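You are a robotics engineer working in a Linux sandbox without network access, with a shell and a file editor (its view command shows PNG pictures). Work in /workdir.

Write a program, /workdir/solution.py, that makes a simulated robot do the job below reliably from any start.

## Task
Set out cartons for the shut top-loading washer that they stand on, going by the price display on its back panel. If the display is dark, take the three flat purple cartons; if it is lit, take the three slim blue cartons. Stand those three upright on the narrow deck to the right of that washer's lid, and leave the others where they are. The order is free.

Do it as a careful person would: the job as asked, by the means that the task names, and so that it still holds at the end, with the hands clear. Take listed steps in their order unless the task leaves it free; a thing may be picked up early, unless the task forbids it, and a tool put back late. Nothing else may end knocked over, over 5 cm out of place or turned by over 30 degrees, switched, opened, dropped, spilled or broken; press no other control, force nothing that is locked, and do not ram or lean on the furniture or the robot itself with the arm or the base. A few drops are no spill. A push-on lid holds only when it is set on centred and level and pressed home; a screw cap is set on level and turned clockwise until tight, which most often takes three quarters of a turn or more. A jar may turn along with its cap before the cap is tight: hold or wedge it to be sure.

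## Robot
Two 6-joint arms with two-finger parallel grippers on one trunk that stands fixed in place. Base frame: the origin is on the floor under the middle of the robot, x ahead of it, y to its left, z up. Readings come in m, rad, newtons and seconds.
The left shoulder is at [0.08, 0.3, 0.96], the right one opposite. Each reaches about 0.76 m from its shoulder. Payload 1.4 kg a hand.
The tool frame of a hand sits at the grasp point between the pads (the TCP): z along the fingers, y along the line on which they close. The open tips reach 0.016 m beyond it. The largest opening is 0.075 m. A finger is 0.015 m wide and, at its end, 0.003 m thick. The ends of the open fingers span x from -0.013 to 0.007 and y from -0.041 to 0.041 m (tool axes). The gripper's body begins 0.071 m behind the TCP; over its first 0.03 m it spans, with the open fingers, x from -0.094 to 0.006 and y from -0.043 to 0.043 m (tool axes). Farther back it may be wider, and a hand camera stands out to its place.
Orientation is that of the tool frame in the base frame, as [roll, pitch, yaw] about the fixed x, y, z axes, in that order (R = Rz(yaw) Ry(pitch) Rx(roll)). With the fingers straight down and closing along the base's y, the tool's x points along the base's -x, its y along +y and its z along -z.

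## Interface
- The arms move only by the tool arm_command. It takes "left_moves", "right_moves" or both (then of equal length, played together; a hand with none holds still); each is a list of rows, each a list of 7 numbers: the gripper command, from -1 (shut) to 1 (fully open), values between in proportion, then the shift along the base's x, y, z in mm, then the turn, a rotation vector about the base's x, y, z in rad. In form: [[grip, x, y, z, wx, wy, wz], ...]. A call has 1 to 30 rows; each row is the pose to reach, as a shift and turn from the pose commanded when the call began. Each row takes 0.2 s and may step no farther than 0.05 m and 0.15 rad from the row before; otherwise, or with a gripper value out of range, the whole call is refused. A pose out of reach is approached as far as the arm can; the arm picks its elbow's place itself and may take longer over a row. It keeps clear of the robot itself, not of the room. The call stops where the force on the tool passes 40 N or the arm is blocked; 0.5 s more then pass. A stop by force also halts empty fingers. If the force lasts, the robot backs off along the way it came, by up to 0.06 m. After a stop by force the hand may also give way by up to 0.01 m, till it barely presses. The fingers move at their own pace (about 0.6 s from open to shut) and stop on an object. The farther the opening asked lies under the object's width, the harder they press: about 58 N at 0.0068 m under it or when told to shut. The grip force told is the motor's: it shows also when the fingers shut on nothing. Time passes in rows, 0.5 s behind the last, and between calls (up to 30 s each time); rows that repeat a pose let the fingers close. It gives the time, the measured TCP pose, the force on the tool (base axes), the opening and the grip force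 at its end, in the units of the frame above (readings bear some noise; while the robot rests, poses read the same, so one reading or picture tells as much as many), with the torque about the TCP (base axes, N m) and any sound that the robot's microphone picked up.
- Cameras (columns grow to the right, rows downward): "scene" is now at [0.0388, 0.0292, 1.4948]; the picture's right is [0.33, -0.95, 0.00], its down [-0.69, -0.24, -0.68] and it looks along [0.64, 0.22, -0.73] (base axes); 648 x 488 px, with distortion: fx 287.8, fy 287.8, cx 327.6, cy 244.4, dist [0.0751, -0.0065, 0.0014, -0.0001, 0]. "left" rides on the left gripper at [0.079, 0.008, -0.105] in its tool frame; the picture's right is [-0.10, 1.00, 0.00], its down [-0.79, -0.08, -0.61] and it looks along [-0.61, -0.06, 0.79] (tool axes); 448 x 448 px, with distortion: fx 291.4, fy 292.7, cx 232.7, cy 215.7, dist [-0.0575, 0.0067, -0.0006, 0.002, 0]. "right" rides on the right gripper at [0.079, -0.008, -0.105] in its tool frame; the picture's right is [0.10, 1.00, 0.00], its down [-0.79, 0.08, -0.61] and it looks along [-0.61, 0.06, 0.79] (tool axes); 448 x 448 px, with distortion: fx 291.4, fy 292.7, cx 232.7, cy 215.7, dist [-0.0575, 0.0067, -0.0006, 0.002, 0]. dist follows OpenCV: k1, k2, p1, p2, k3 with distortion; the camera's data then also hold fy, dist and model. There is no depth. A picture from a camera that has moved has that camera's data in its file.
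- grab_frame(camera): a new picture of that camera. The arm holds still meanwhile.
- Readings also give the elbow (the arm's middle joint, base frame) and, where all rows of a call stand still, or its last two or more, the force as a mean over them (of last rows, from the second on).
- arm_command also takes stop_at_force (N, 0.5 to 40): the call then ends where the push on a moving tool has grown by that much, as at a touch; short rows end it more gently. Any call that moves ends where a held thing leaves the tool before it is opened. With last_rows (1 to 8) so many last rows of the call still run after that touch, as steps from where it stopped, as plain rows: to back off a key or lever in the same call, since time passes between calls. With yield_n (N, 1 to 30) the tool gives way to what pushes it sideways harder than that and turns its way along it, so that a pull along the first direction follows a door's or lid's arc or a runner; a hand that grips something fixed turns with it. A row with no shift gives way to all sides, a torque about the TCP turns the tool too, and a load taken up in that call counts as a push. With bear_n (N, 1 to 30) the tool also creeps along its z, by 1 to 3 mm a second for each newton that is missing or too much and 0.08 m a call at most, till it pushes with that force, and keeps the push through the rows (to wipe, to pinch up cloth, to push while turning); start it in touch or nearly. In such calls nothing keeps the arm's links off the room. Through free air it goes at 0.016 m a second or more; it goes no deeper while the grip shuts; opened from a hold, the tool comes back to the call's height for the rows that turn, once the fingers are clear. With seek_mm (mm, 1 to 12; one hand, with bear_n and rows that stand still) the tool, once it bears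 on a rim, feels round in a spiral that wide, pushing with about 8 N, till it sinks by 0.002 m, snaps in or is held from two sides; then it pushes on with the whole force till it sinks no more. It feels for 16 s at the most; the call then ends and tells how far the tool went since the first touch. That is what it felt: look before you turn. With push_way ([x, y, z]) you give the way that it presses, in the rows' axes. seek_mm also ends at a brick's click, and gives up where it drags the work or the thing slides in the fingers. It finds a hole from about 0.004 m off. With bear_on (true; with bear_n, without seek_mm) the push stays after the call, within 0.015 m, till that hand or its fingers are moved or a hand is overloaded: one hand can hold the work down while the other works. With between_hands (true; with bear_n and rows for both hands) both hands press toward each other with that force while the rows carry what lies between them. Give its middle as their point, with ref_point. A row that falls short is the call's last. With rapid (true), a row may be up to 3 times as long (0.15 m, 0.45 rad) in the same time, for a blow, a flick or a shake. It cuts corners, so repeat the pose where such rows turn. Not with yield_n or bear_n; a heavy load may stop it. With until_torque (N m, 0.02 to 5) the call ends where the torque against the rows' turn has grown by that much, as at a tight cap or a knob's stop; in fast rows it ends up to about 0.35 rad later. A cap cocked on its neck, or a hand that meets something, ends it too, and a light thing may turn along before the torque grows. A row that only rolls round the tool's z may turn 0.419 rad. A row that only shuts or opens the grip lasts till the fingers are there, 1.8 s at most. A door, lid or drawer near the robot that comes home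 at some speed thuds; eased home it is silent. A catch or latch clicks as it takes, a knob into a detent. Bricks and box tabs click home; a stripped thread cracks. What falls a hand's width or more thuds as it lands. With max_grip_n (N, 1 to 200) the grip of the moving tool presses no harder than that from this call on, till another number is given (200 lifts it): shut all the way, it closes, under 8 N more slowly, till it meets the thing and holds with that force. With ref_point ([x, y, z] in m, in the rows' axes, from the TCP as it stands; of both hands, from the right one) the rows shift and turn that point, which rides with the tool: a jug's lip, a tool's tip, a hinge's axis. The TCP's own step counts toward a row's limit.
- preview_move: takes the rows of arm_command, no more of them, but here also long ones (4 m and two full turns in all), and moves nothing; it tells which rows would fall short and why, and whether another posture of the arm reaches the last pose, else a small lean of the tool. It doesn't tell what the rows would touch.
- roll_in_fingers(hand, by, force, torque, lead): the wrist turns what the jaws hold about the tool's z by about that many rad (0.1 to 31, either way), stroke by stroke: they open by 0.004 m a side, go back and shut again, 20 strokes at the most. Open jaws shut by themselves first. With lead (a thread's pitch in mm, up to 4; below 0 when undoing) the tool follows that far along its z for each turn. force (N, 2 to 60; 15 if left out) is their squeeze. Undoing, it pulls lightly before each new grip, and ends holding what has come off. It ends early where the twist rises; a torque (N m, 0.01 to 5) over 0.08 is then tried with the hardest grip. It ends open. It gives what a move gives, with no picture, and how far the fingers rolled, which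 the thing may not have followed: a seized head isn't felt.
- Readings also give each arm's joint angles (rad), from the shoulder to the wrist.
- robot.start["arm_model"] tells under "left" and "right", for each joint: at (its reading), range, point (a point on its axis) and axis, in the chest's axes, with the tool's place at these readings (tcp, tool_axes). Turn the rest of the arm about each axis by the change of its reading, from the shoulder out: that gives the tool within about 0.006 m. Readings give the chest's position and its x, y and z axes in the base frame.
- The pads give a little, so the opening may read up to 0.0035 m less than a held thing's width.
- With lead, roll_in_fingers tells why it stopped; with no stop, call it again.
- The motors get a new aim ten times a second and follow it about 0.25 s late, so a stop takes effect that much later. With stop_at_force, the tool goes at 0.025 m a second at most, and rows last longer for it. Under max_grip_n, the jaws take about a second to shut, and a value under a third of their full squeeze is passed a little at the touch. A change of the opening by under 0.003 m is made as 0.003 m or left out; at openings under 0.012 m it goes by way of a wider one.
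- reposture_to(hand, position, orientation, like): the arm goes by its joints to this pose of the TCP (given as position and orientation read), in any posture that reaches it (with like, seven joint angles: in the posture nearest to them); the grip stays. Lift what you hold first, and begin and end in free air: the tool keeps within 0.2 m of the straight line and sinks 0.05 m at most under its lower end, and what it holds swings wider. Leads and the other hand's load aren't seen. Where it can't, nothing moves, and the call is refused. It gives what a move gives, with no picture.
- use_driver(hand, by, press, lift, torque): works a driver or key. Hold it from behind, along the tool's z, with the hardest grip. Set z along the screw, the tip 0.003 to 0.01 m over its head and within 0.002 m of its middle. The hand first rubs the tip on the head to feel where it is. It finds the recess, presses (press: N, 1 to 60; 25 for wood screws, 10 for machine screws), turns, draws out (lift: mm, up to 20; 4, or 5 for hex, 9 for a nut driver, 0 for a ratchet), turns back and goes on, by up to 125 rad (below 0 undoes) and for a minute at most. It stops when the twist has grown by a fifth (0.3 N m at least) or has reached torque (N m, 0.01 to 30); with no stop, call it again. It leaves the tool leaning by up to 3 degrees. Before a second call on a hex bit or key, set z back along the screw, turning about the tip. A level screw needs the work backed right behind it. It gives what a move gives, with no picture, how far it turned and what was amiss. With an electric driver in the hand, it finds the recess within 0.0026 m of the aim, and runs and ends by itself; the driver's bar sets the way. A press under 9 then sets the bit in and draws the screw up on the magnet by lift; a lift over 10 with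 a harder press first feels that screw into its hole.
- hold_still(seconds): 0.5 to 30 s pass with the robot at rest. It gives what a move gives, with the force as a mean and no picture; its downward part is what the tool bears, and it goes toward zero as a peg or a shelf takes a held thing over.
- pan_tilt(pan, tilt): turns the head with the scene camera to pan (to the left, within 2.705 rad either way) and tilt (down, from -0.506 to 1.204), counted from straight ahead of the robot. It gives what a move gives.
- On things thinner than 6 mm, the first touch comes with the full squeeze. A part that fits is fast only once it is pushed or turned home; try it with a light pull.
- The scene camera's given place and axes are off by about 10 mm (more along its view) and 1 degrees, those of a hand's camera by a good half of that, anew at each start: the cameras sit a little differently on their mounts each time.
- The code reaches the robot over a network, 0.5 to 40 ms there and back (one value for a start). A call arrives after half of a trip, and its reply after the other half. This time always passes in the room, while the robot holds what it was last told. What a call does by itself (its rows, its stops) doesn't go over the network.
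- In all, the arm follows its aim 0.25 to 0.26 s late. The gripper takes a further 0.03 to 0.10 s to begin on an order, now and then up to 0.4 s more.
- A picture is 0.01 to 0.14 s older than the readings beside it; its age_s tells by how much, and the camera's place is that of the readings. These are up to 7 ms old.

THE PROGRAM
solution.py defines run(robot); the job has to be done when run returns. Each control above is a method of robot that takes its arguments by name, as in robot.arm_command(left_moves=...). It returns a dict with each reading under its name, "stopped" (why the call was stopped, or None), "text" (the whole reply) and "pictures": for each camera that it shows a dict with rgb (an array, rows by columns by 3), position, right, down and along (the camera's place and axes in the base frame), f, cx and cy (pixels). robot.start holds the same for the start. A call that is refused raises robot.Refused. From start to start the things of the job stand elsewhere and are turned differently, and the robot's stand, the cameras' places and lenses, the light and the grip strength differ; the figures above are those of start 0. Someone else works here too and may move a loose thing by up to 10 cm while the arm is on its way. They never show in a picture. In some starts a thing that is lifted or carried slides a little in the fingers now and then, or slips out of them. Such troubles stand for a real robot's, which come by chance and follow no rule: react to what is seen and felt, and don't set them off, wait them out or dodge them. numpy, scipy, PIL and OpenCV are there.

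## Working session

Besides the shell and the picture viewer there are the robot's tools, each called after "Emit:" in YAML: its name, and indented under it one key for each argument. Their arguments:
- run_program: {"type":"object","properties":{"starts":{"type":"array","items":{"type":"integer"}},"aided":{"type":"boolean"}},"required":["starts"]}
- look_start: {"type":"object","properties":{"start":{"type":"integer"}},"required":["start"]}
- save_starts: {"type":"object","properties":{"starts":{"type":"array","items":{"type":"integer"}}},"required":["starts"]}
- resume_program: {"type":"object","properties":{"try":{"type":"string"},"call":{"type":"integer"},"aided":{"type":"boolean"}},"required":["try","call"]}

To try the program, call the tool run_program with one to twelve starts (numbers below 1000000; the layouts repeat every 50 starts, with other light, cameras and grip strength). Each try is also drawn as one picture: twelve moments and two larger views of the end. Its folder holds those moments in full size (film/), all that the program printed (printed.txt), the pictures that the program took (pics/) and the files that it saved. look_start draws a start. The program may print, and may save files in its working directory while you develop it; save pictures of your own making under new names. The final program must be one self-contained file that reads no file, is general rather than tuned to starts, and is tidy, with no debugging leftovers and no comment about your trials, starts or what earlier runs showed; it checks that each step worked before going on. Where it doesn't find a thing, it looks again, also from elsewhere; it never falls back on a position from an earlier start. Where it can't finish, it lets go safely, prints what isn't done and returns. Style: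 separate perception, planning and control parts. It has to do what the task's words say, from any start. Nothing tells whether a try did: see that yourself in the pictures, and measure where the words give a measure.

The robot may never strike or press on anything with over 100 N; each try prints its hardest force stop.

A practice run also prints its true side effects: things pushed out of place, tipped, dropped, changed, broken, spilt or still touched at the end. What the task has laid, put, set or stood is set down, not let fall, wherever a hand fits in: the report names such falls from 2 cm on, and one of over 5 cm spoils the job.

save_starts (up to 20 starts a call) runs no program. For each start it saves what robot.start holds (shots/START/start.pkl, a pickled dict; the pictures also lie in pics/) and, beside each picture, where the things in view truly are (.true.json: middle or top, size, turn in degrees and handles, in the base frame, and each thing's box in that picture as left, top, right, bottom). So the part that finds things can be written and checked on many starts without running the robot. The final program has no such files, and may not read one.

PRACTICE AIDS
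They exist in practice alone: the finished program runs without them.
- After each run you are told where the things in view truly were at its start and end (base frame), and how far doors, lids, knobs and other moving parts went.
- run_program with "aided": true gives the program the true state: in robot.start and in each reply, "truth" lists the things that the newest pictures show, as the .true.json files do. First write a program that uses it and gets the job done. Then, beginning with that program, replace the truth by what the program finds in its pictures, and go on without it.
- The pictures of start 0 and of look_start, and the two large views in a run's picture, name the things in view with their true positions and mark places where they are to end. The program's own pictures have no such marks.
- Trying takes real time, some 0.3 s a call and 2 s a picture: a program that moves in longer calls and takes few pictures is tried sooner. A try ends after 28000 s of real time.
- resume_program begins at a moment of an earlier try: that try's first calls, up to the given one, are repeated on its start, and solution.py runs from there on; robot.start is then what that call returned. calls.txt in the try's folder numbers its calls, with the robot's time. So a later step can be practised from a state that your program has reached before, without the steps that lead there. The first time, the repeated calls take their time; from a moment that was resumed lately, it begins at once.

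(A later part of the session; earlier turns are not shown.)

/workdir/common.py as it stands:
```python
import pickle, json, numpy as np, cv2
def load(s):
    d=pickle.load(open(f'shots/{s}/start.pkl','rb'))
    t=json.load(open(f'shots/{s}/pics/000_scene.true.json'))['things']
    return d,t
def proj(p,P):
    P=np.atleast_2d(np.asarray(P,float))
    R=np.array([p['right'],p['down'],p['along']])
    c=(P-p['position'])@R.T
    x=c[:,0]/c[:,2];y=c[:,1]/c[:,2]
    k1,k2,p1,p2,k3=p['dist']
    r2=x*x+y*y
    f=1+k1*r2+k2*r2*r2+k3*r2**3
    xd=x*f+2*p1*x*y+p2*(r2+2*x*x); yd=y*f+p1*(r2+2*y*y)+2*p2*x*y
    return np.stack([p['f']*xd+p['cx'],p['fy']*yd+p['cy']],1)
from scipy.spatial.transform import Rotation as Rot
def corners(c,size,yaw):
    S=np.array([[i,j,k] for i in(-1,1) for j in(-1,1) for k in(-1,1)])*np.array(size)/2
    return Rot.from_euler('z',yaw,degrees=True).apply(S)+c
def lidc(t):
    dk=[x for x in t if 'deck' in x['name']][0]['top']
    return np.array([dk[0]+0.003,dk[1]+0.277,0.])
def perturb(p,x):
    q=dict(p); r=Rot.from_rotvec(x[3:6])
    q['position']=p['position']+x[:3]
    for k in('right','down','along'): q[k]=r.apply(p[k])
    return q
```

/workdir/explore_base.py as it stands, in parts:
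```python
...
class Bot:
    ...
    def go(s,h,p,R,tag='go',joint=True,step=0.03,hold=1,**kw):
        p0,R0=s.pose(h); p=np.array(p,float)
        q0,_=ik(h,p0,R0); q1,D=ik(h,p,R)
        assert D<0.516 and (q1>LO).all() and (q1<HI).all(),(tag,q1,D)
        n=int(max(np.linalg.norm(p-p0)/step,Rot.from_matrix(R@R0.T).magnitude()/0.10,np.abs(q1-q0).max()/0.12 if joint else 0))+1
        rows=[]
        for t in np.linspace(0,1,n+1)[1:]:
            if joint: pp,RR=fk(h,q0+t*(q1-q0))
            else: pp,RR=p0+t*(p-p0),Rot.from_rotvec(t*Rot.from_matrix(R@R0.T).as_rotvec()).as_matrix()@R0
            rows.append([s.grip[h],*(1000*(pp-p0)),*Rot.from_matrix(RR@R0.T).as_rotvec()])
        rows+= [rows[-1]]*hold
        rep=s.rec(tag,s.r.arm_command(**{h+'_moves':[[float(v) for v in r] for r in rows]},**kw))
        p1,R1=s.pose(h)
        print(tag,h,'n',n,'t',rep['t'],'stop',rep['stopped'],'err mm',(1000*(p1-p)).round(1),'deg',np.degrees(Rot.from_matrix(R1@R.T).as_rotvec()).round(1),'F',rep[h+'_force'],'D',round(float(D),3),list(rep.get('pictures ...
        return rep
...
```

View /workdir/w/a.png

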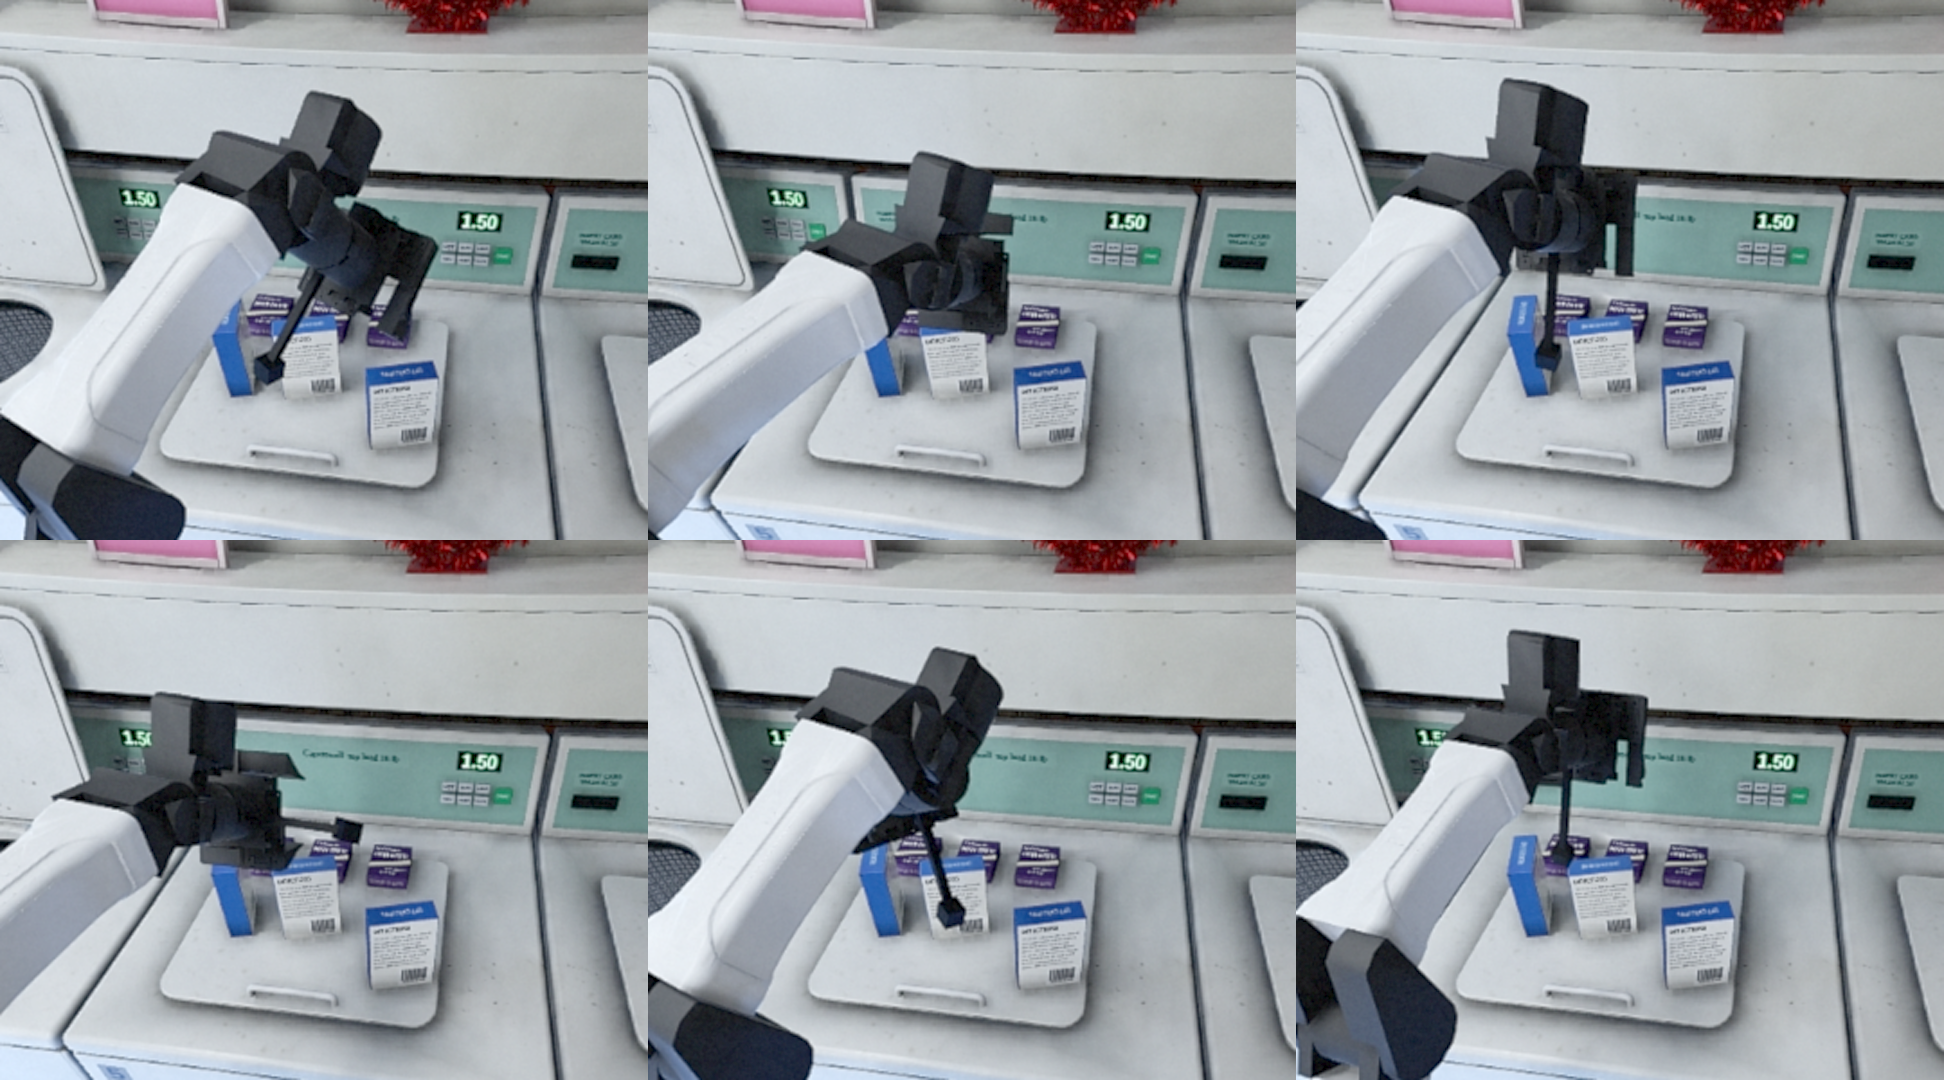

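View /workdir/w/b.png

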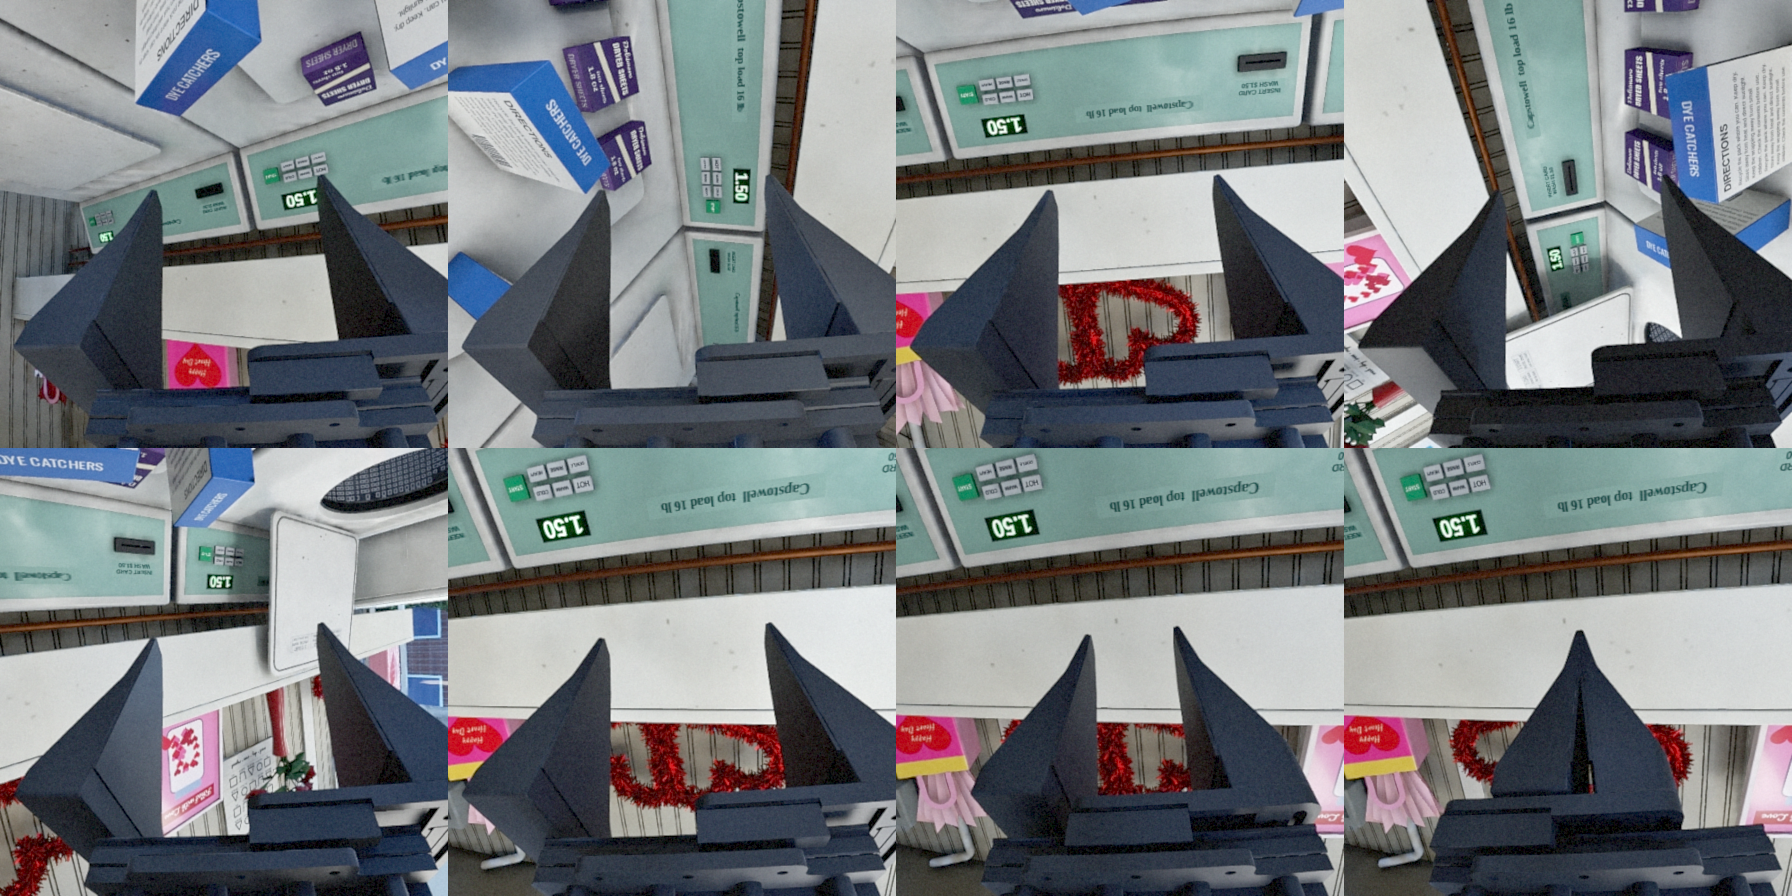

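```bash
cd /workdir; cat > col.py <<'E'
from common import *
import glob
def lin(im): return im.astype(np.float32)
T=[]
for s in (2,12,17,26,38,50,55,57):
    d,t=load(s); p=d['pictures']['scene']; L=lidc(t)
    u,v=proj(p,L+[0.08,-0.05,0.95])[0]
    im=cv2.getRectSubPix(p['rgb'],(160,140),(round(u)+.5,round(v)+.5)).astype(np.float32)
    q=proj(p,np.array([[L[0]+a,L[1]-0.28+b,0.908] for a in np.linspace(-.1,.2,10) for b in (-.02,0,.02)])).round().astype(int)
    w=np.median(p['rgb'][q[:,1],q[:,0]],0); print(s,w)
    n=im/w
    r,g,b=n[...,0],n[...,1],n[...,2]
    f1=np.clip((b-r)*1.0,0,1); f2=np.clip((b-r)/(b+r+0.1),0,1); f3=np.clip((g-r)*2+0.3,0,1)
    col=[np.clip(n*180,0,255)]+[np.repeat(255*f[...,None],3,2) for f in (f1,f2,f3)]
    T.append(cv2.resize(np.vstack(col).astype(np.uint8),None,fx=1.5,fy=1.5,interpolation=cv2.INTER_NEAREST))
cv2.imwrite('w/a.png',np.hstack(T)[:,:,::-1])
E
python3 col.py; python3 -c "import matplotlib; print(matplotlib.__version__)"; python3 -c "import sklearn"; python3 -c "import numba"
```

```text
2 [133.  129.  127.5]
12 [147.5 153.5 154. ]
17 [128.5 133.  135. ]
26 [137.5 140.5 143. ]
38 [150.  155.5 159. ]
50 [123. 123. 127.]
55 [147. 157. 157.]
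57 [148.5 148.  150. ]Traceback (most recent call last):
  File "<string>", line 1, in <module>
    import matplotlib; print(matplotlib.__version__)
    ^^^^^^^^^^^^^^^^^
ModuleNotFoundError: No module named 'matplotlib'
Traceback (most recent call last):
  File "<string>", line 1, in <module>
    import sklearn
ModuleNotFoundError: No module named 'sklearn'
Traceback (most recent call last):
  File "<string>", line 1, in <module>
    import numba
ModuleNotFoundError: No module named 'numba'
```

View /workdir/w/a.png

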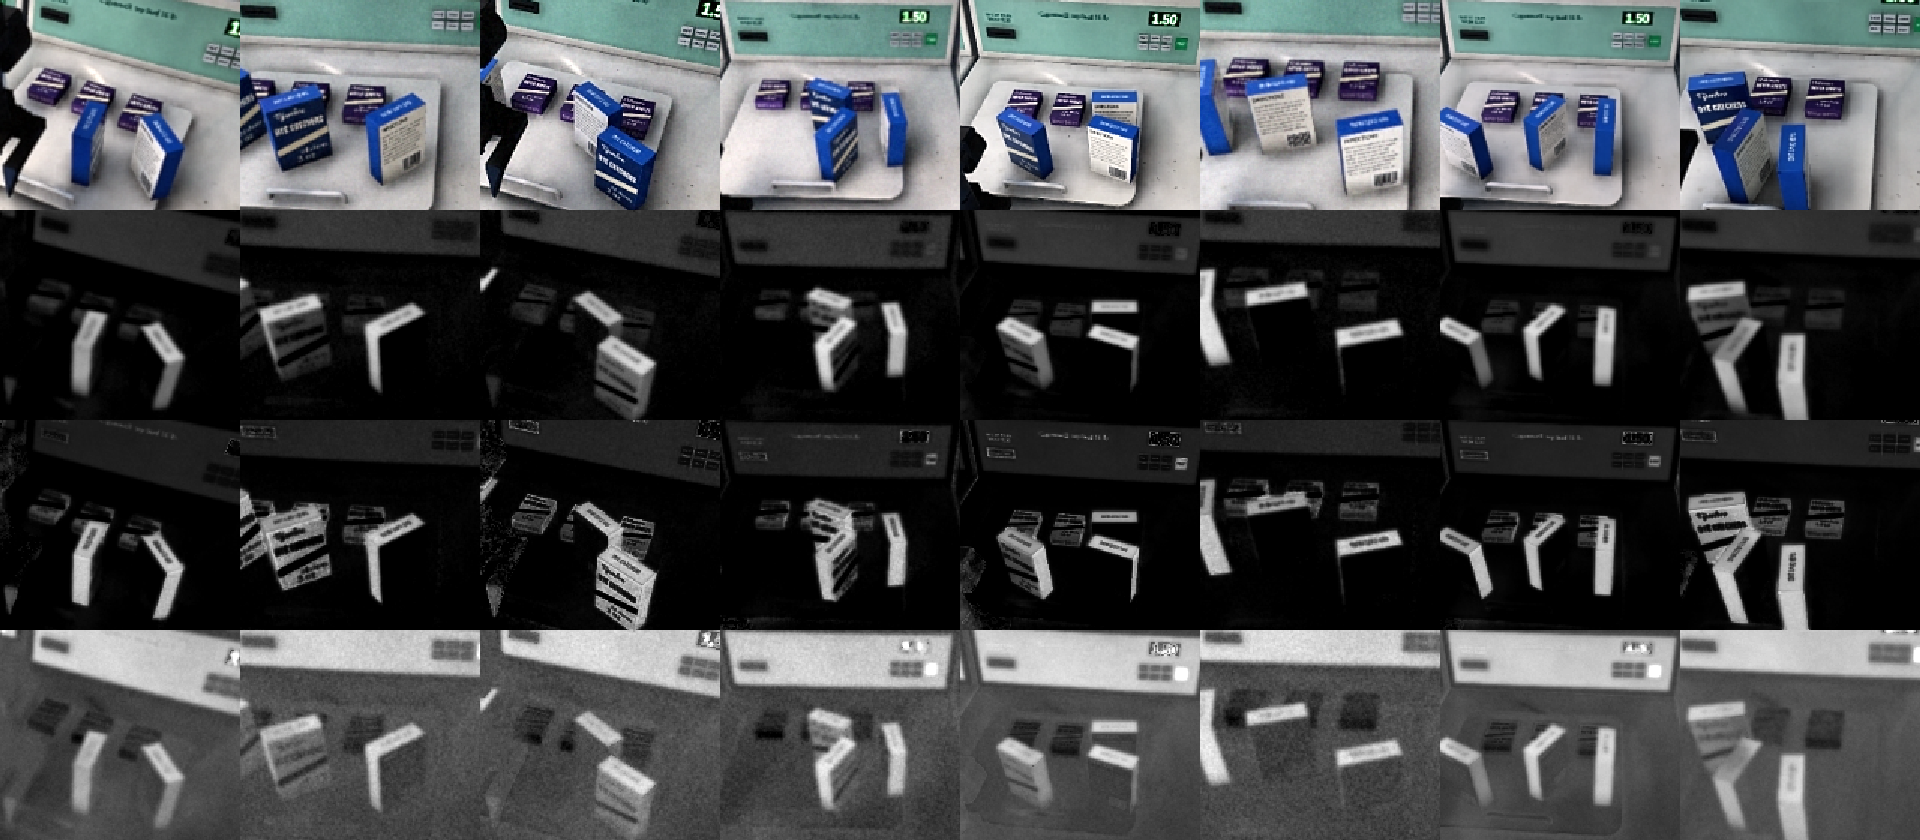

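```bash
cd /workdir; cat > geo.py <<'E'
# offline: measure washer geometry, anchored on the true cartons
from common import *
from scipy.optimize import least_squares
def rays_of(p,uv):
    K=np.array([[p['f'],0,p['cx']],[0,p['fy'],p['cy']],[0,0,1]])
    xy=cv2.undistortPointsIter(np.asarray(uv,np.float64).reshape(-1,1,2),K,np.array(p['dist']),None,None,(3,30,1e-7)).reshape(-1,2)
    r=np.c_[xy,np.ones(len(xy))]; return r/np.linalg.norm(r,axis=1)[:,None]
def cover(rays,quads,soft):
    n=np.cross(quads,np.roll(quads,-1,-2)); n/=np.linalg.norm(n,axis=-1,keepdims=True)
    n*=np.sign((n*quads.mean(-2,keepdims=True)).sum(-1,keepdims=True))
    s=np.tanh(n@rays.T/soft)
    return np.maximum(s[...,0,:]+s[...,2,:],0)*np.maximum(s[...,1,:]+s[...,3,:],0)/4
def box_faces(c,size,R):
    F=[];N=[]
    for a in range(3):
        for sg in (1,-1):
            b,cc=(a+1)%3,(a+2)%3; q=np.zeros((4,3)); q[:,a]=sg; q[:,b]=[1,1,-1,-1]; q[:,cc]=[1,-1,-1,1]
            F.append((q*np.array(size)/2)@R.T+c); N.append(R[:,a]*sg)
    return np.array(F),np.array(N)
def axes(p): return np.array([p['right'],p['down'],p['along']])
LV=np.array([.75,.75,0,.33,.8,.75])
def render(p,rays,boxes,soft):
    out=np.zeros(len(rays))
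    for c,size,R,lv in sorted(boxes,key=lambda b:-np.linalg.norm(b[0]-p['position'])):
        F,N=box_faces(c,size,R); vis=((p['position']-F[:,0])*N).sum(1)>1e-4
        cv=cover(rays,(F[vis]-p['position'])@axes(p).T,soft)
        out=out*(1-np.minimum(cv.sum(0),1))+lv[vis]@cv
    return out
def feats(rgb,w):
    n=rgb.astype(np.float32)/w; r,g,b=n[...,0],n[...,1],n[...,2]
    blue=np.clip(np.minimum(b-r+1.5*np.minimum(g-r,0),2.5*(b-g)),0,1.2)
    green=np.clip(np.minimum(g-r,g-r+(g-b)),0,.6)
    return blue,green,n.mean(2)
def blues(t): return [(np.array(b['centre']),b['size'],Rot.from_euler('z',b['yaw'],degrees=True).as_matrix(),LV) for b in t if b['name']=='dye catcher box']
def white(p,L):
    q=proj(p,np.array([[L[0]+a,L[1]-0.28+b,0.908] for a in np.linspace(-.1,.2,10) for b in (-.02,0,.02)])).round().astype(int)
    return np.median(p['rgb'][q[:,1],q[:,0]],0).astype(np.float32)
if __name__=='__main__':
  out={}
  for s in range(60):
    d,t=load(s); p=d['pictures']['scene']; L=lidc(t); B=blues(t)
    if len(B)<3: continue
    blue,green,lum=feats(p['rgb'],white(p,L))
    m=np.zeros(blue.shape,np.uint8)
    for b in B: cv2.fillConvexPoly(m,cv2.convexHull(proj(p,box_faces(*b[:3])[0].reshape(-1,3)).round().astype(np.int32)),1)
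    m=cv2.dilate(m,np.ones((23,23)))
    m&=~cv2.dilate(((lum<.2)&(blue<.15)).astype(np.uint8),np.ones((3,3)))&1
    v,u=np.nonzero(m); rays=rays_of(p,np.c_[u,v]); x=np.r_[np.zeros(6),1]
    for sg in (4,2,1):
        o=cv2.GaussianBlur(blue,(0,0),sg)[v,u]
        f=lambda x: np.r_[(x[6]*render(perturb(p,x),rays,B,1.2*np.hypot(sg,.8)/p['f'])-o)/.3,x[:3]/.008,x[3:6]/.012]
        r=least_squares(f,x,x_scale=np.r_[[.01]*6,1],diff_step=None,max_nfev=15); x=r.x
    print(s,(x[:3]*1000).round(0),np.degrees(x[3:6]).round(2),x[6].round(2),(.3*np.sqrt(np.mean(r.fun**2))).round(3)); out[s]=x[:6]
  pickle.dump(out,open('w/cam0.pkl','wb'))
E
export OMP_NUM_THREADS=1; time python3 geo.py | head -20; python3 - <<'E'
from geo import *
C=pickle.load(open('w/cam0.pkl','rb'))
acc=[];acc2=[]
xs=np.arange(0.35,-0.35,-0.001); ys=np.arange(0.45,-0.55,-0.001)
X,Y=np.meshgrid(xs,ys,indexing='ij')
S,Y2=np.meshgrid(np.arange(.2,-.1,-.001),ys,indexing='ij')
for s in C:
    d,t=load(s); p=perturb(d['pictures']['scene'],C[s]); L=lidc(t)
    uv=proj(p,np.stack([X.ravel()+L[0],Y.ravel()+L[1],0*X.ravel()+0.908],1)).astype(np.float32)
    acc.append(cv2.remap(p['rgb'],uv[:,0].reshape(X.shape),uv[:,1].reshape(X.shape),cv2.INTER_LINEAR))
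    uv=proj(p,np.stack([L[0]+.312+S.ravel()*.31,Y2.ravel()+L[1],.982+S.ravel()*.95],1)).astype(np.float32)
    acc2.append(cv2.remap(p['rgb'],uv[:,0].reshape(S.shape),uv[:,1].reshape(S.shape),cv2.INTER_LINEAR))
cv2.imwrite('w/a.png',np.vstack([np.median(acc2,0),np.median(acc,0)]).astype(np.uint8)[:,:,::-1])
E
```

```text
0 [-8. -1. 15.] [0.85 0.19 0.54] 0.96 0.036
1 [-10.  -7.  18.] [-0.57  0.41  0.41] 0.77 0.058
2 [ 7. 12. 17.] [-0.55  0.63 -1.44] 0.72 0.054
3 [-2.  6. 10.] [-1.1   0.8  -0.21] 0.87 0.051
4 [-1.  5. 11.] [-1.11  0.22  0.31] 0.97 0.03
5 [ 2.  6. 22.] [-0.89  0.11  0.33] 0.85 0.059
6 [-1. 13. 22.] [-0.42  0.4  -1.32] 0.88 0.092
7 [8. 8. 4.] [-0.53  1.71 -0.59] 0.86 0.083
8 [14. 14. 10.] [-1.11  1.67 -0.95] 0.88 0.084
9 [-14.  -2.  17.] [-0.59  1.47  0.7 ] 0.84 0.07
10 [-5. -0. 21.] [-0.32 -0.05 -0.04] 0.73 0.052
11 [18.  5. 10.] [-0.67  1.15 -0.01] 0.86 0.059
12 [-18.   5.  15.] [-0.57  1.33 -0.46] 0.87 0.074
13 [ 8. 17. 15.] [-1.85  0.96 -1.82] 0.89 0.062
14 [15.  7.  7.] [-0.09  2.61 -0.21] 0.8 0.071
15 [15. -9.  4.] [-0.12  1.49 -1.17] 0.81 0.088
16 [ 6. 17.  1.] [-0.58  1.04 -0.03] 0.77 0.084
17 [-8. -4. 22.] [-0.11  1.65 -0.9 ] 0.81 0.071
18 [14. -4. 30.] [-0.91  2.88  0.53] 0.94 0.092
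19 [13. -1. 17.] [-0.57  1.75  0.2 ] 0.84 0.073
real	0m18.244s
user	0m17.968s
sys	0m0.167s
```

View /workdir/w/a.png

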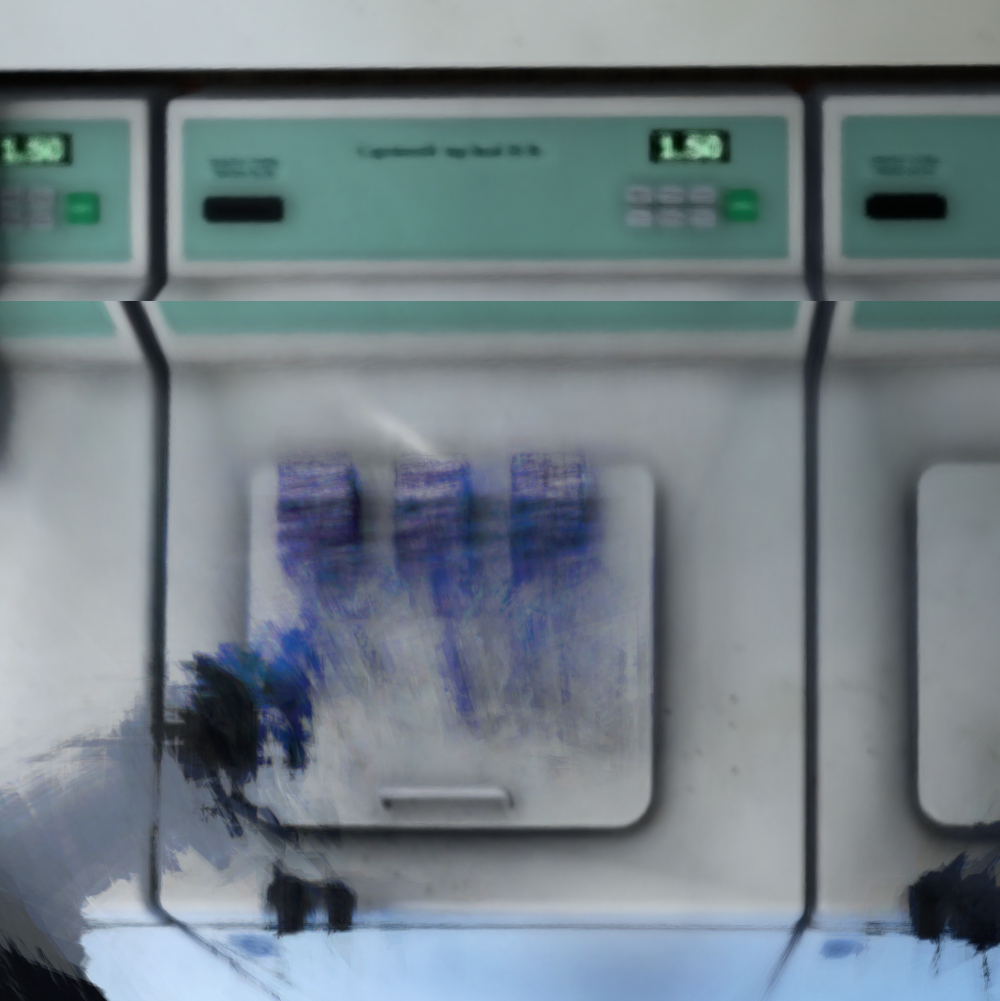

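```bash
cd /workdir; export OMP_NUM_THREADS=1; cat > geo2.py <<'E'
from geo import *
import sys
C=pickle.load(open('w/cam0.pkl','rb'))
def render_faces(p,rays,boxes,soft,er):
    out=np.zeros((6,len(rays)))
    for c,size,R,lv in sorted(boxes,key=lambda b:-np.linalg.norm(b[0]-p['position'])):
        F,N=box_faces(c,np.array(size)-2*er,R); vis=((p['position']-F[:,0])*N).sum(1)>1e-4
        cv=cover(rays,(F[vis]-p['position'])@axes(p).T,soft)
        out*=(1-np.minimum(cv.sum(0),1)); out[vis]+=cv
    return np.array([out[0]+out[1],out[2],out[3],out[4],1-out.sum(0)])
for gam in (1,1.5,2.2):
  X=[]
  for s in list(C)[:40]:
    d,t=load(s); p=d['pictures']['scene']; L=lidc(t); B=blues(t)
    n=(p['rgb']/white(p,L))**gam; r,g,b=n[...,0],n[...,1],n[...,2]
    blue=b-r; lum=n.mean(2)
    m=np.zeros(blue.shape,np.uint8)
    for bx in B: cv2.fillConvexPoly(m,cv2.convexHull(proj(perturb(p,C[s]),box_faces(*bx[:3])[0].reshape(-1,3)).round().astype(np.int32)),1)
    m=cv2.dilate(m,np.ones((9,9)))
    m&=~cv2.dilate(((lum<.2**gam)&(blue<.15**gam)).astype(np.uint8),np.ones((3,3)))&1
    v,u=np.nonzero(m); rays=rays_of(p,np.c_[u,v]); x=np.r_[C[s],0,1.5]
    o=cv2.GaussianBlur(blue,(0,0),.7)[v,u]
    def f(x,ret=False):
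        A=render_faces(perturb(p,x),rays,B,x[7]/p['f'],x[6]).T; lv=np.linalg.lstsq(A,o,rcond=None)[0]
        if ret: return lv
        return np.r_[(A@lv-o)/.15,x[:3]/.008,x[3:6]/.012]
    r=least_squares(f,x,x_scale=np.r_[[.01]*6,.001,1],max_nfev=15); x=r.x
    X.append(np.r_[x[:3]*1000,np.degrees(x[3:6]),x[6]*1000,x[7],f(x,True),.15*np.sqrt(np.mean(r.fun**2))])
  np.set_printoptions(suppress=True,linewidth=200,precision=2); print(gam,np.mean(X,0),'\n   ',np.std(X,0))
E
time python3 geo2.py
```

```text
1 [ 5.88  4.32 14.52 -0.59  1.29 -0.41  0.23  1.6   0.59 -0.03  0.67  0.76  0.01  0.07] 
    [12.21  7.6  12.95  0.55  1.04  0.78  0.42  0.17  0.13  0.03  3.3   0.05  0.01  0.02]
1.5 [ 7.37  5.91 17.49 -0.74  1.55 -0.49  0.28  1.84  0.55 -0.05  0.22  0.88  0.01  0.08] 
    [13.06  9.5  14.12  0.61  1.14  0.84  0.43  0.24  0.19  0.04  0.62  0.09  0.02  0.02]
2.2 [ 8.32  7.54 18.84 -0.9   1.69 -0.56  0.74  2.28  0.49 -0.07  0.12  1.01  0.01  0.1 ] 
    [15.05 14.33 16.44  0.85  1.41  1.03  0.7   0.39  0.25  0.07  0.25  0.15  0.02  0.03]
real	0m14.963s
user	0m14.813s
sys	0m0.132s
```

```bash
cd /workdir; export OMP_NUM_THREADS=1; python3 - <<'E'
from geo import *
C=pickle.load(open('w/cam0.pkl','rb'))
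T=[]
for s in (0,6,18,15):
    d,t=load(s); p=perturb(d['pictures']['scene'],C[s]); L=lidc(t); B=blues(t)
    u0,v0=proj(p,L+[0.0,0,0.97])[0].round().astype(int)-[80,70]
    im=p['rgb'][v0:v0+140,u0:u0+160]; k=3
    big=cv2.resize(im,None,fx=k,fy=k,interpolation=cv2.INTER_NEAREST)
    for b in B:
        F,N=box_faces(*b[:3])
        for q,n in zip(F,N):
            if (p['position']-q[0])@n>0: cv2.polylines(big,[(((proj(p,q)-[u0,v0])+.5)*k-.5).round().astype(np.int32)],True,(255,255,0),1)
    blue=feats(p['rgb'],white(p,L))[0][v0:v0+140,u0:u0+160]
    V,U=np.mgrid[v0:v0+140,u0:u0+160]
    m=render(p,rays_of(p,np.c_[U.ravel(),V.ravel()]),B,1.2/p['f']).reshape(140,160)
    res=np.clip(128+200*(blue-m),0,255).astype(np.uint8)
    T.append(np.vstack([big,cv2.resize(np.dstack([res]*3),None,fx=k,fy=k,interpolation=cv2.INTER_NEAREST)]))
cv2.imwrite('w/a.png',np.hstack(T)[:,:,::-1])
E
```

```text
(no output)
```

View /workdir/w/a.png

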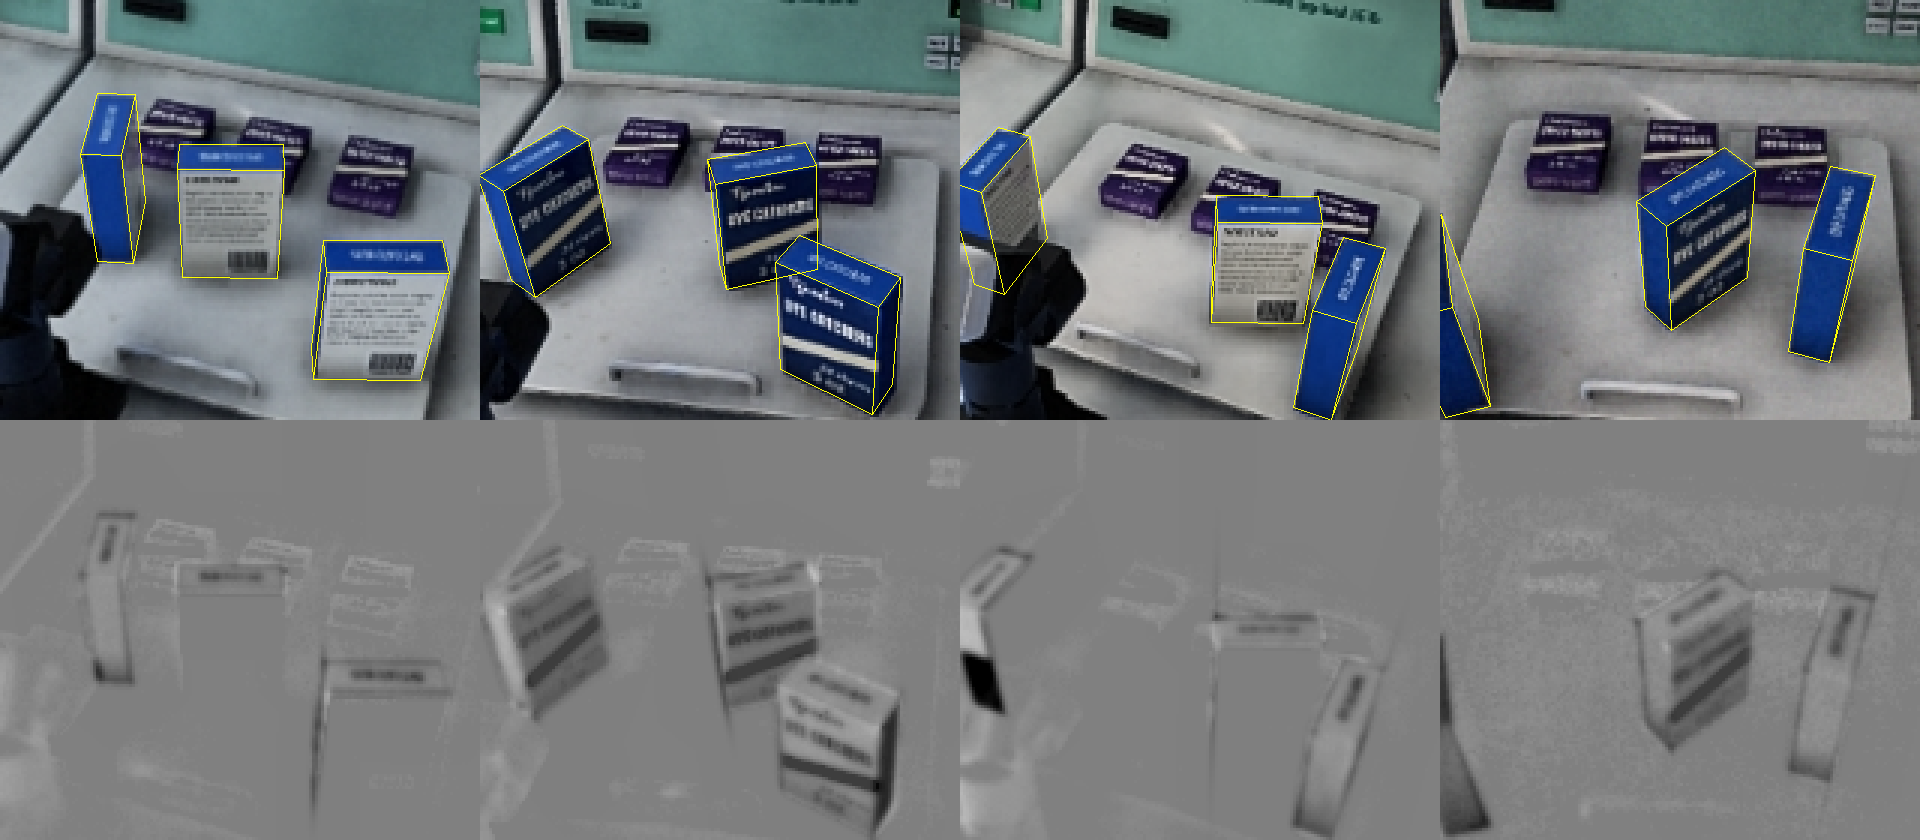

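```bash
cd /workdir; export OMP_NUM_THREADS=1; cat > geo3.py <<'E'
from geo import *
from scipy.ndimage import map_coordinates
np.set_printoptions(suppress=True,linewidth=200,precision=4)
C=pickle.load(open('w/cam0.pkl','rb'))
def seg(a,b,inw,n):
    t=np.linspace(.1,.9,n)[:,None]; a,b=np.array(a,float),np.array(b,float)
    return a+t*(b-a),np.tile((b-a)/np.linalg.norm(b-a),(n,1)),np.tile(np.array(inw,float),(n,1))
def cat(S): return [np.vstack(x) for x in zip(*S)]
def match(p,F,P,T,I,reach,thr):
    uv=proj(p,P); t=proj(p,P+.002*T)-uv; n=np.c_[-t[:,1],t[:,0]]; n/=np.linalg.norm(n,axis=1)[:,None]
    n*=np.sign(((proj(p,P+.002*I)-uv)*n).sum(1))[:,None]
    k=np.arange(-reach-1.5,reach+1.51,.5); q=uv[:,None]+k[:,None]*n[:,None]
    pr=map_coordinates(F,[q[...,1],q[...,0]],order=1,cval=np.nan); g=np.nan_to_num(pr[:,4:]-pr[:,:-4]); k=k[2:-2]
    i=np.argmax(g[:,1:-1],1)+1; j=np.arange(len(i)); a,b,c=g[j,i-1],g[j,i],g[j,i+1]
    ok=(b>thr)&(b>=a)&(b>=c); off=k[i]+.25*(a-c)/np.minimum(a-2*b+c,-1e-6)
    return uv+np.where(ok,off,0)[:,None]*n,n,ok
def hidden(o,P,box):
    c,size,R=box[:3]; a=(o-c)@R; d=(P-o)@R; h=np.array(size)/2+.003
    t1=(-h-a)/d; t2=(h-a)/d; tn=np.minimum(t1,t2).max(1); tf=np.maximum(t1,t2).min(1)
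    return (tn<tf)&(tf>0)
def carton_edges(o,B):
    S=[]
    for bx in B:
        c,size,R,lv=bx; h=np.array(size)/2; e=(o-c)@R; s=[]
        for a in range(3):
            for b in range(a):
                k=3-a-b
                for sa in(1,-1):
                    for sb in (1,-1):
                        va,vb=sa*e[a]>h[a],sb*e[b]>h[b]
                        la,lb=lv[2*a+(sa<0)]*va,lv[2*b+(sb<0)]*vb
                        if abs(la-lb)<.2: continue
                        m=c+sa*h[a]*R[:,a]+sb*h[b]*R[:,b]
                        s.append(seg(m-h[k]*R[:,k],m+h[k]*R[:,k],-sb*R[:,b] if la>lb else -sa*R[:,a],int(h[k]/.004)))
        P,T,I=cat(s); ok=np.ones(len(P),bool)
        for ob in B:
            if ob is not bx: ok&=~hidden(o,P,ob)
        S.append((P[ok],T[ok],I[ok]))
    return cat(S)
G0=np.array([.298,.925,.338,1.062,.267,-.338, .295,-.361,.006, .2,-.2,-.18,.658])
def washer_edges(g,L):
    xb,zb,xt,zt,yl,yr,sl,sr,sw,ll,lr,lf,pitch=g; A=[];Bq=[]
    for o in (0,-pitch):
        A+=[seg((xb,yl+o,zb),(xb,yr+o,zb),(0,0,1),30),seg((xt,yl+o,zt),(xt,yr+o,zt),(0,0,-1),30),seg((xb,yl+o,zb),(xt,yl+o,zt),(0,-1,0),12),seg((xb,yr+o,zb),(xt,yr+o,zt),(0,1,0),12)]
        Bq+=[seg((-.16,ll+o,.919),(.16,ll+o,.919),(0,-1,0),15),seg((-.16,lr+o,.919),(.16,lr+o,.919),(0,1,0),15),seg((lf,.18+o,.919),(lf,-.18+o,.919),(1,0,0),20)]
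    A+=[seg((xb,yr+pitch,zb),(xt,yr+pitch,zt),(0,1,0),12)]
    for y in (sl,sr):
        for sg in (1,-1): Bq.append(seg((-.28,y+sg*sw,.905),(.3,y+sg*sw,.905),(0,sg,0),20))
    A=cat(A);Bq=cat(Bq); A[0]=A[0]+L; Bq[0]=Bq[0]+L
    return A,Bq
if __name__=='__main__':
  D={}
  for s in C:
    d,t=load(s); p=d['pictures']['scene']; L=lidc(t); n=cv2.GaussianBlur(p['rgb']/white(p,L),(0,0),.6); r,g,b=n[...,0],n[...,1],n[...,2]
    D[s]=dict(p=p,L=L,B=blues(t),blue=b-r,green=np.clip(g-r,0,.45),lum=n.mean(2),x=C[s].copy())
  g=G0.copy()
  for it,reach in enumerate((4,3,2.5,2,2)):
    H=np.zeros((len(g),len(g))); rhs=np.zeros(len(g)); st=[]
    for s,e in D.items():
        q=perturb(e['p'],e['x']); A,Bq=washer_edges(g,e['L']); Cc=carton_edges(q['position'],e['B'])
        M=[match(q,e['green'],*A,reach,.08),match(q,e['lum'],*Bq,reach,.1),match(q,e['blue'],*Cc,reach,.12)]
        uv,n=np.vstack([m[0] for m in M]),np.vstack([m[1] for m in M]); ok=np.concatenate([m[2] for m in M])
        def f(z):
            A,Bq=washer_edges(z[6:],e['L'])
            return ((proj(perturb(e['p'],z[:6]),np.vstack([A[0],Bq[0],Cc[0]]))-uv)*n).sum(1)[ok]
        z=np.r_[e['x'],g]; r=f(z); J=np.array([(f(z+1e-5*d)-r)/1e-5 for d in np.eye(len(z))]).T
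        w=1/(1+(r/(reach/4))**2); Hh=J.T@(J*w[:,None]); b=-J.T@(w*r)
        pri=np.r_[[1/.008**2]*3,[1/.012**2]*3]; Hh[:6,:6]+=np.diag(pri); b[:6]-=pri*e['x']
        Hi=np.linalg.inv(Hh[:6,:6]); H+=Hh[6:,6:]-Hh[6:,:6]@Hi@Hh[:6,6:]; rhs+=b[6:]-Hh[6:,:6]@Hi@b[:6]; e['back']=(Hi,b[:6],Hh[:6,6:]); st.append(np.median(abs(r)))
    dg=np.linalg.solve(H+np.eye(len(g))*1e3,rhs); g+=dg
    for e in D.values(): Hi,b,Hx=e['back']; e['x']+=Hi@(b-Hx@dg)
    X=np.array([e['x'] for e in D.values()])*np.r_[[1000]*3,[57.3]*3]
    print(g,np.mean(st)); print('  ',X.mean(0),X.std(0))
  pickle.dump((g,{s:e['x'] for s,e in D.items()}),open('w/cam1.pkl','wb'))
E
time python3 geo3.py; python3 - <<'E'
from geo3 import *
g,C=pickle.load(open('w/cam1.pkl','rb'))
acc=[];acc2=[]
xs=np.arange(0.35,-0.35,-0.001); ys=np.arange(0.45,-0.55,-0.001)
X,Y=np.meshgrid(xs,ys,indexing='ij')
S,Y2=np.meshgrid(np.arange(.2,-.1,-.001),ys,indexing='ij')
d_=np.array([g[2]-g[0],g[3]-g[1]]); print(np.linalg.norm(d_)); d_/=np.linalg.norm(d_); print(d_)
for s in C:
    d,t=load(s); p=perturb(d['pictures']['scene'],C[s]); L=lidc(t)
    uv=proj(p,np.stack([X.ravel()+L[0],Y.ravel()+L[1],0*X.ravel()+0.908],1)).astype(np.float32)
    acc.append(cv2.remap(p['rgb'],uv[:,0].reshape(X.shape),uv[:,1].reshape(X.shape),cv2.INTER_LINEAR))
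    uv=proj(p,np.stack([L[0]+g[0]+S.ravel()*d_[0],Y2.ravel()+L[1],g[1]+S.ravel()*d_[1]],1)).astype(np.float32)
    acc2.append(cv2.remap(p['rgb'],uv[:,0].reshape(S.shape),uv[:,1].reshape(S.shape),cv2.INTER_LINEAR))
cv2.imwrite('w/a.png',np.vstack([np.median(acc2,0),np.median(acc,0)]).astype(np.uint8)[:,:,::-1])
E
```

```text
[ 0.2964  0.9294  0.3377  1.0656  0.2708 -0.3347  0.2984 -0.3597  0.0063  0.1998 -0.2001 -0.1811  0.6586] 0.6836650736280105
   [-0.4292 -0.2775  4.9989 -0.0998  0.3491 -0.2541] [9.501  4.9265 8.7884 0.5188 0.5807 0.6004]
[ 0.2956  0.9308  0.3377  1.0663  0.2719 -0.3336  0.2995 -0.3592  0.0064  0.2002 -0.1999 -0.181   0.6585] 0.2160446151159702
   [-0.7921 -1.8419  3.0346 -0.0022  0.2003 -0.1403] [9.468  4.854  8.7021 0.5134 0.5901 0.5919]
[ 0.2958  0.9311  0.3379  1.0666  0.2723 -0.3333  0.2999 -0.359   0.0064  0.2005 -0.1998 -0.181   0.6586] 0.16233348138630363
   [-0.9905 -2.2548  2.3533  0.0218  0.1435 -0.1052] [9.4662 4.835  8.6859 0.5105 0.5923 0.5898]
[ 0.2959  0.9312  0.338   1.0667  0.2725 -0.3331  0.3    -0.3589  0.0064  0.2006 -0.1997 -0.1809  0.6587] 0.1531052007650359
   [-1.1022 -2.3814  2.0284  0.029   0.1152 -0.0921] [9.4526 4.8145 8.6749 0.5097 0.5919 0.5884]
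[ 0.296   0.9312  0.338   1.0667  0.2726 -0.3331  0.3001 -0.3588  0.0064  0.2006 -0.1997 -0.1809  0.6587] 0.15037217400968123
   [-1.1436 -2.4207  1.9096  0.0314  0.1049 -0.0877] [9.4457 4.8103 8.6752 0.5092 0.5915 0.588 ]
0.14188765509027068
[0.2962 0.9551]
real	0m5.427s
user	0m4.962s
sys	0m0.296s
```

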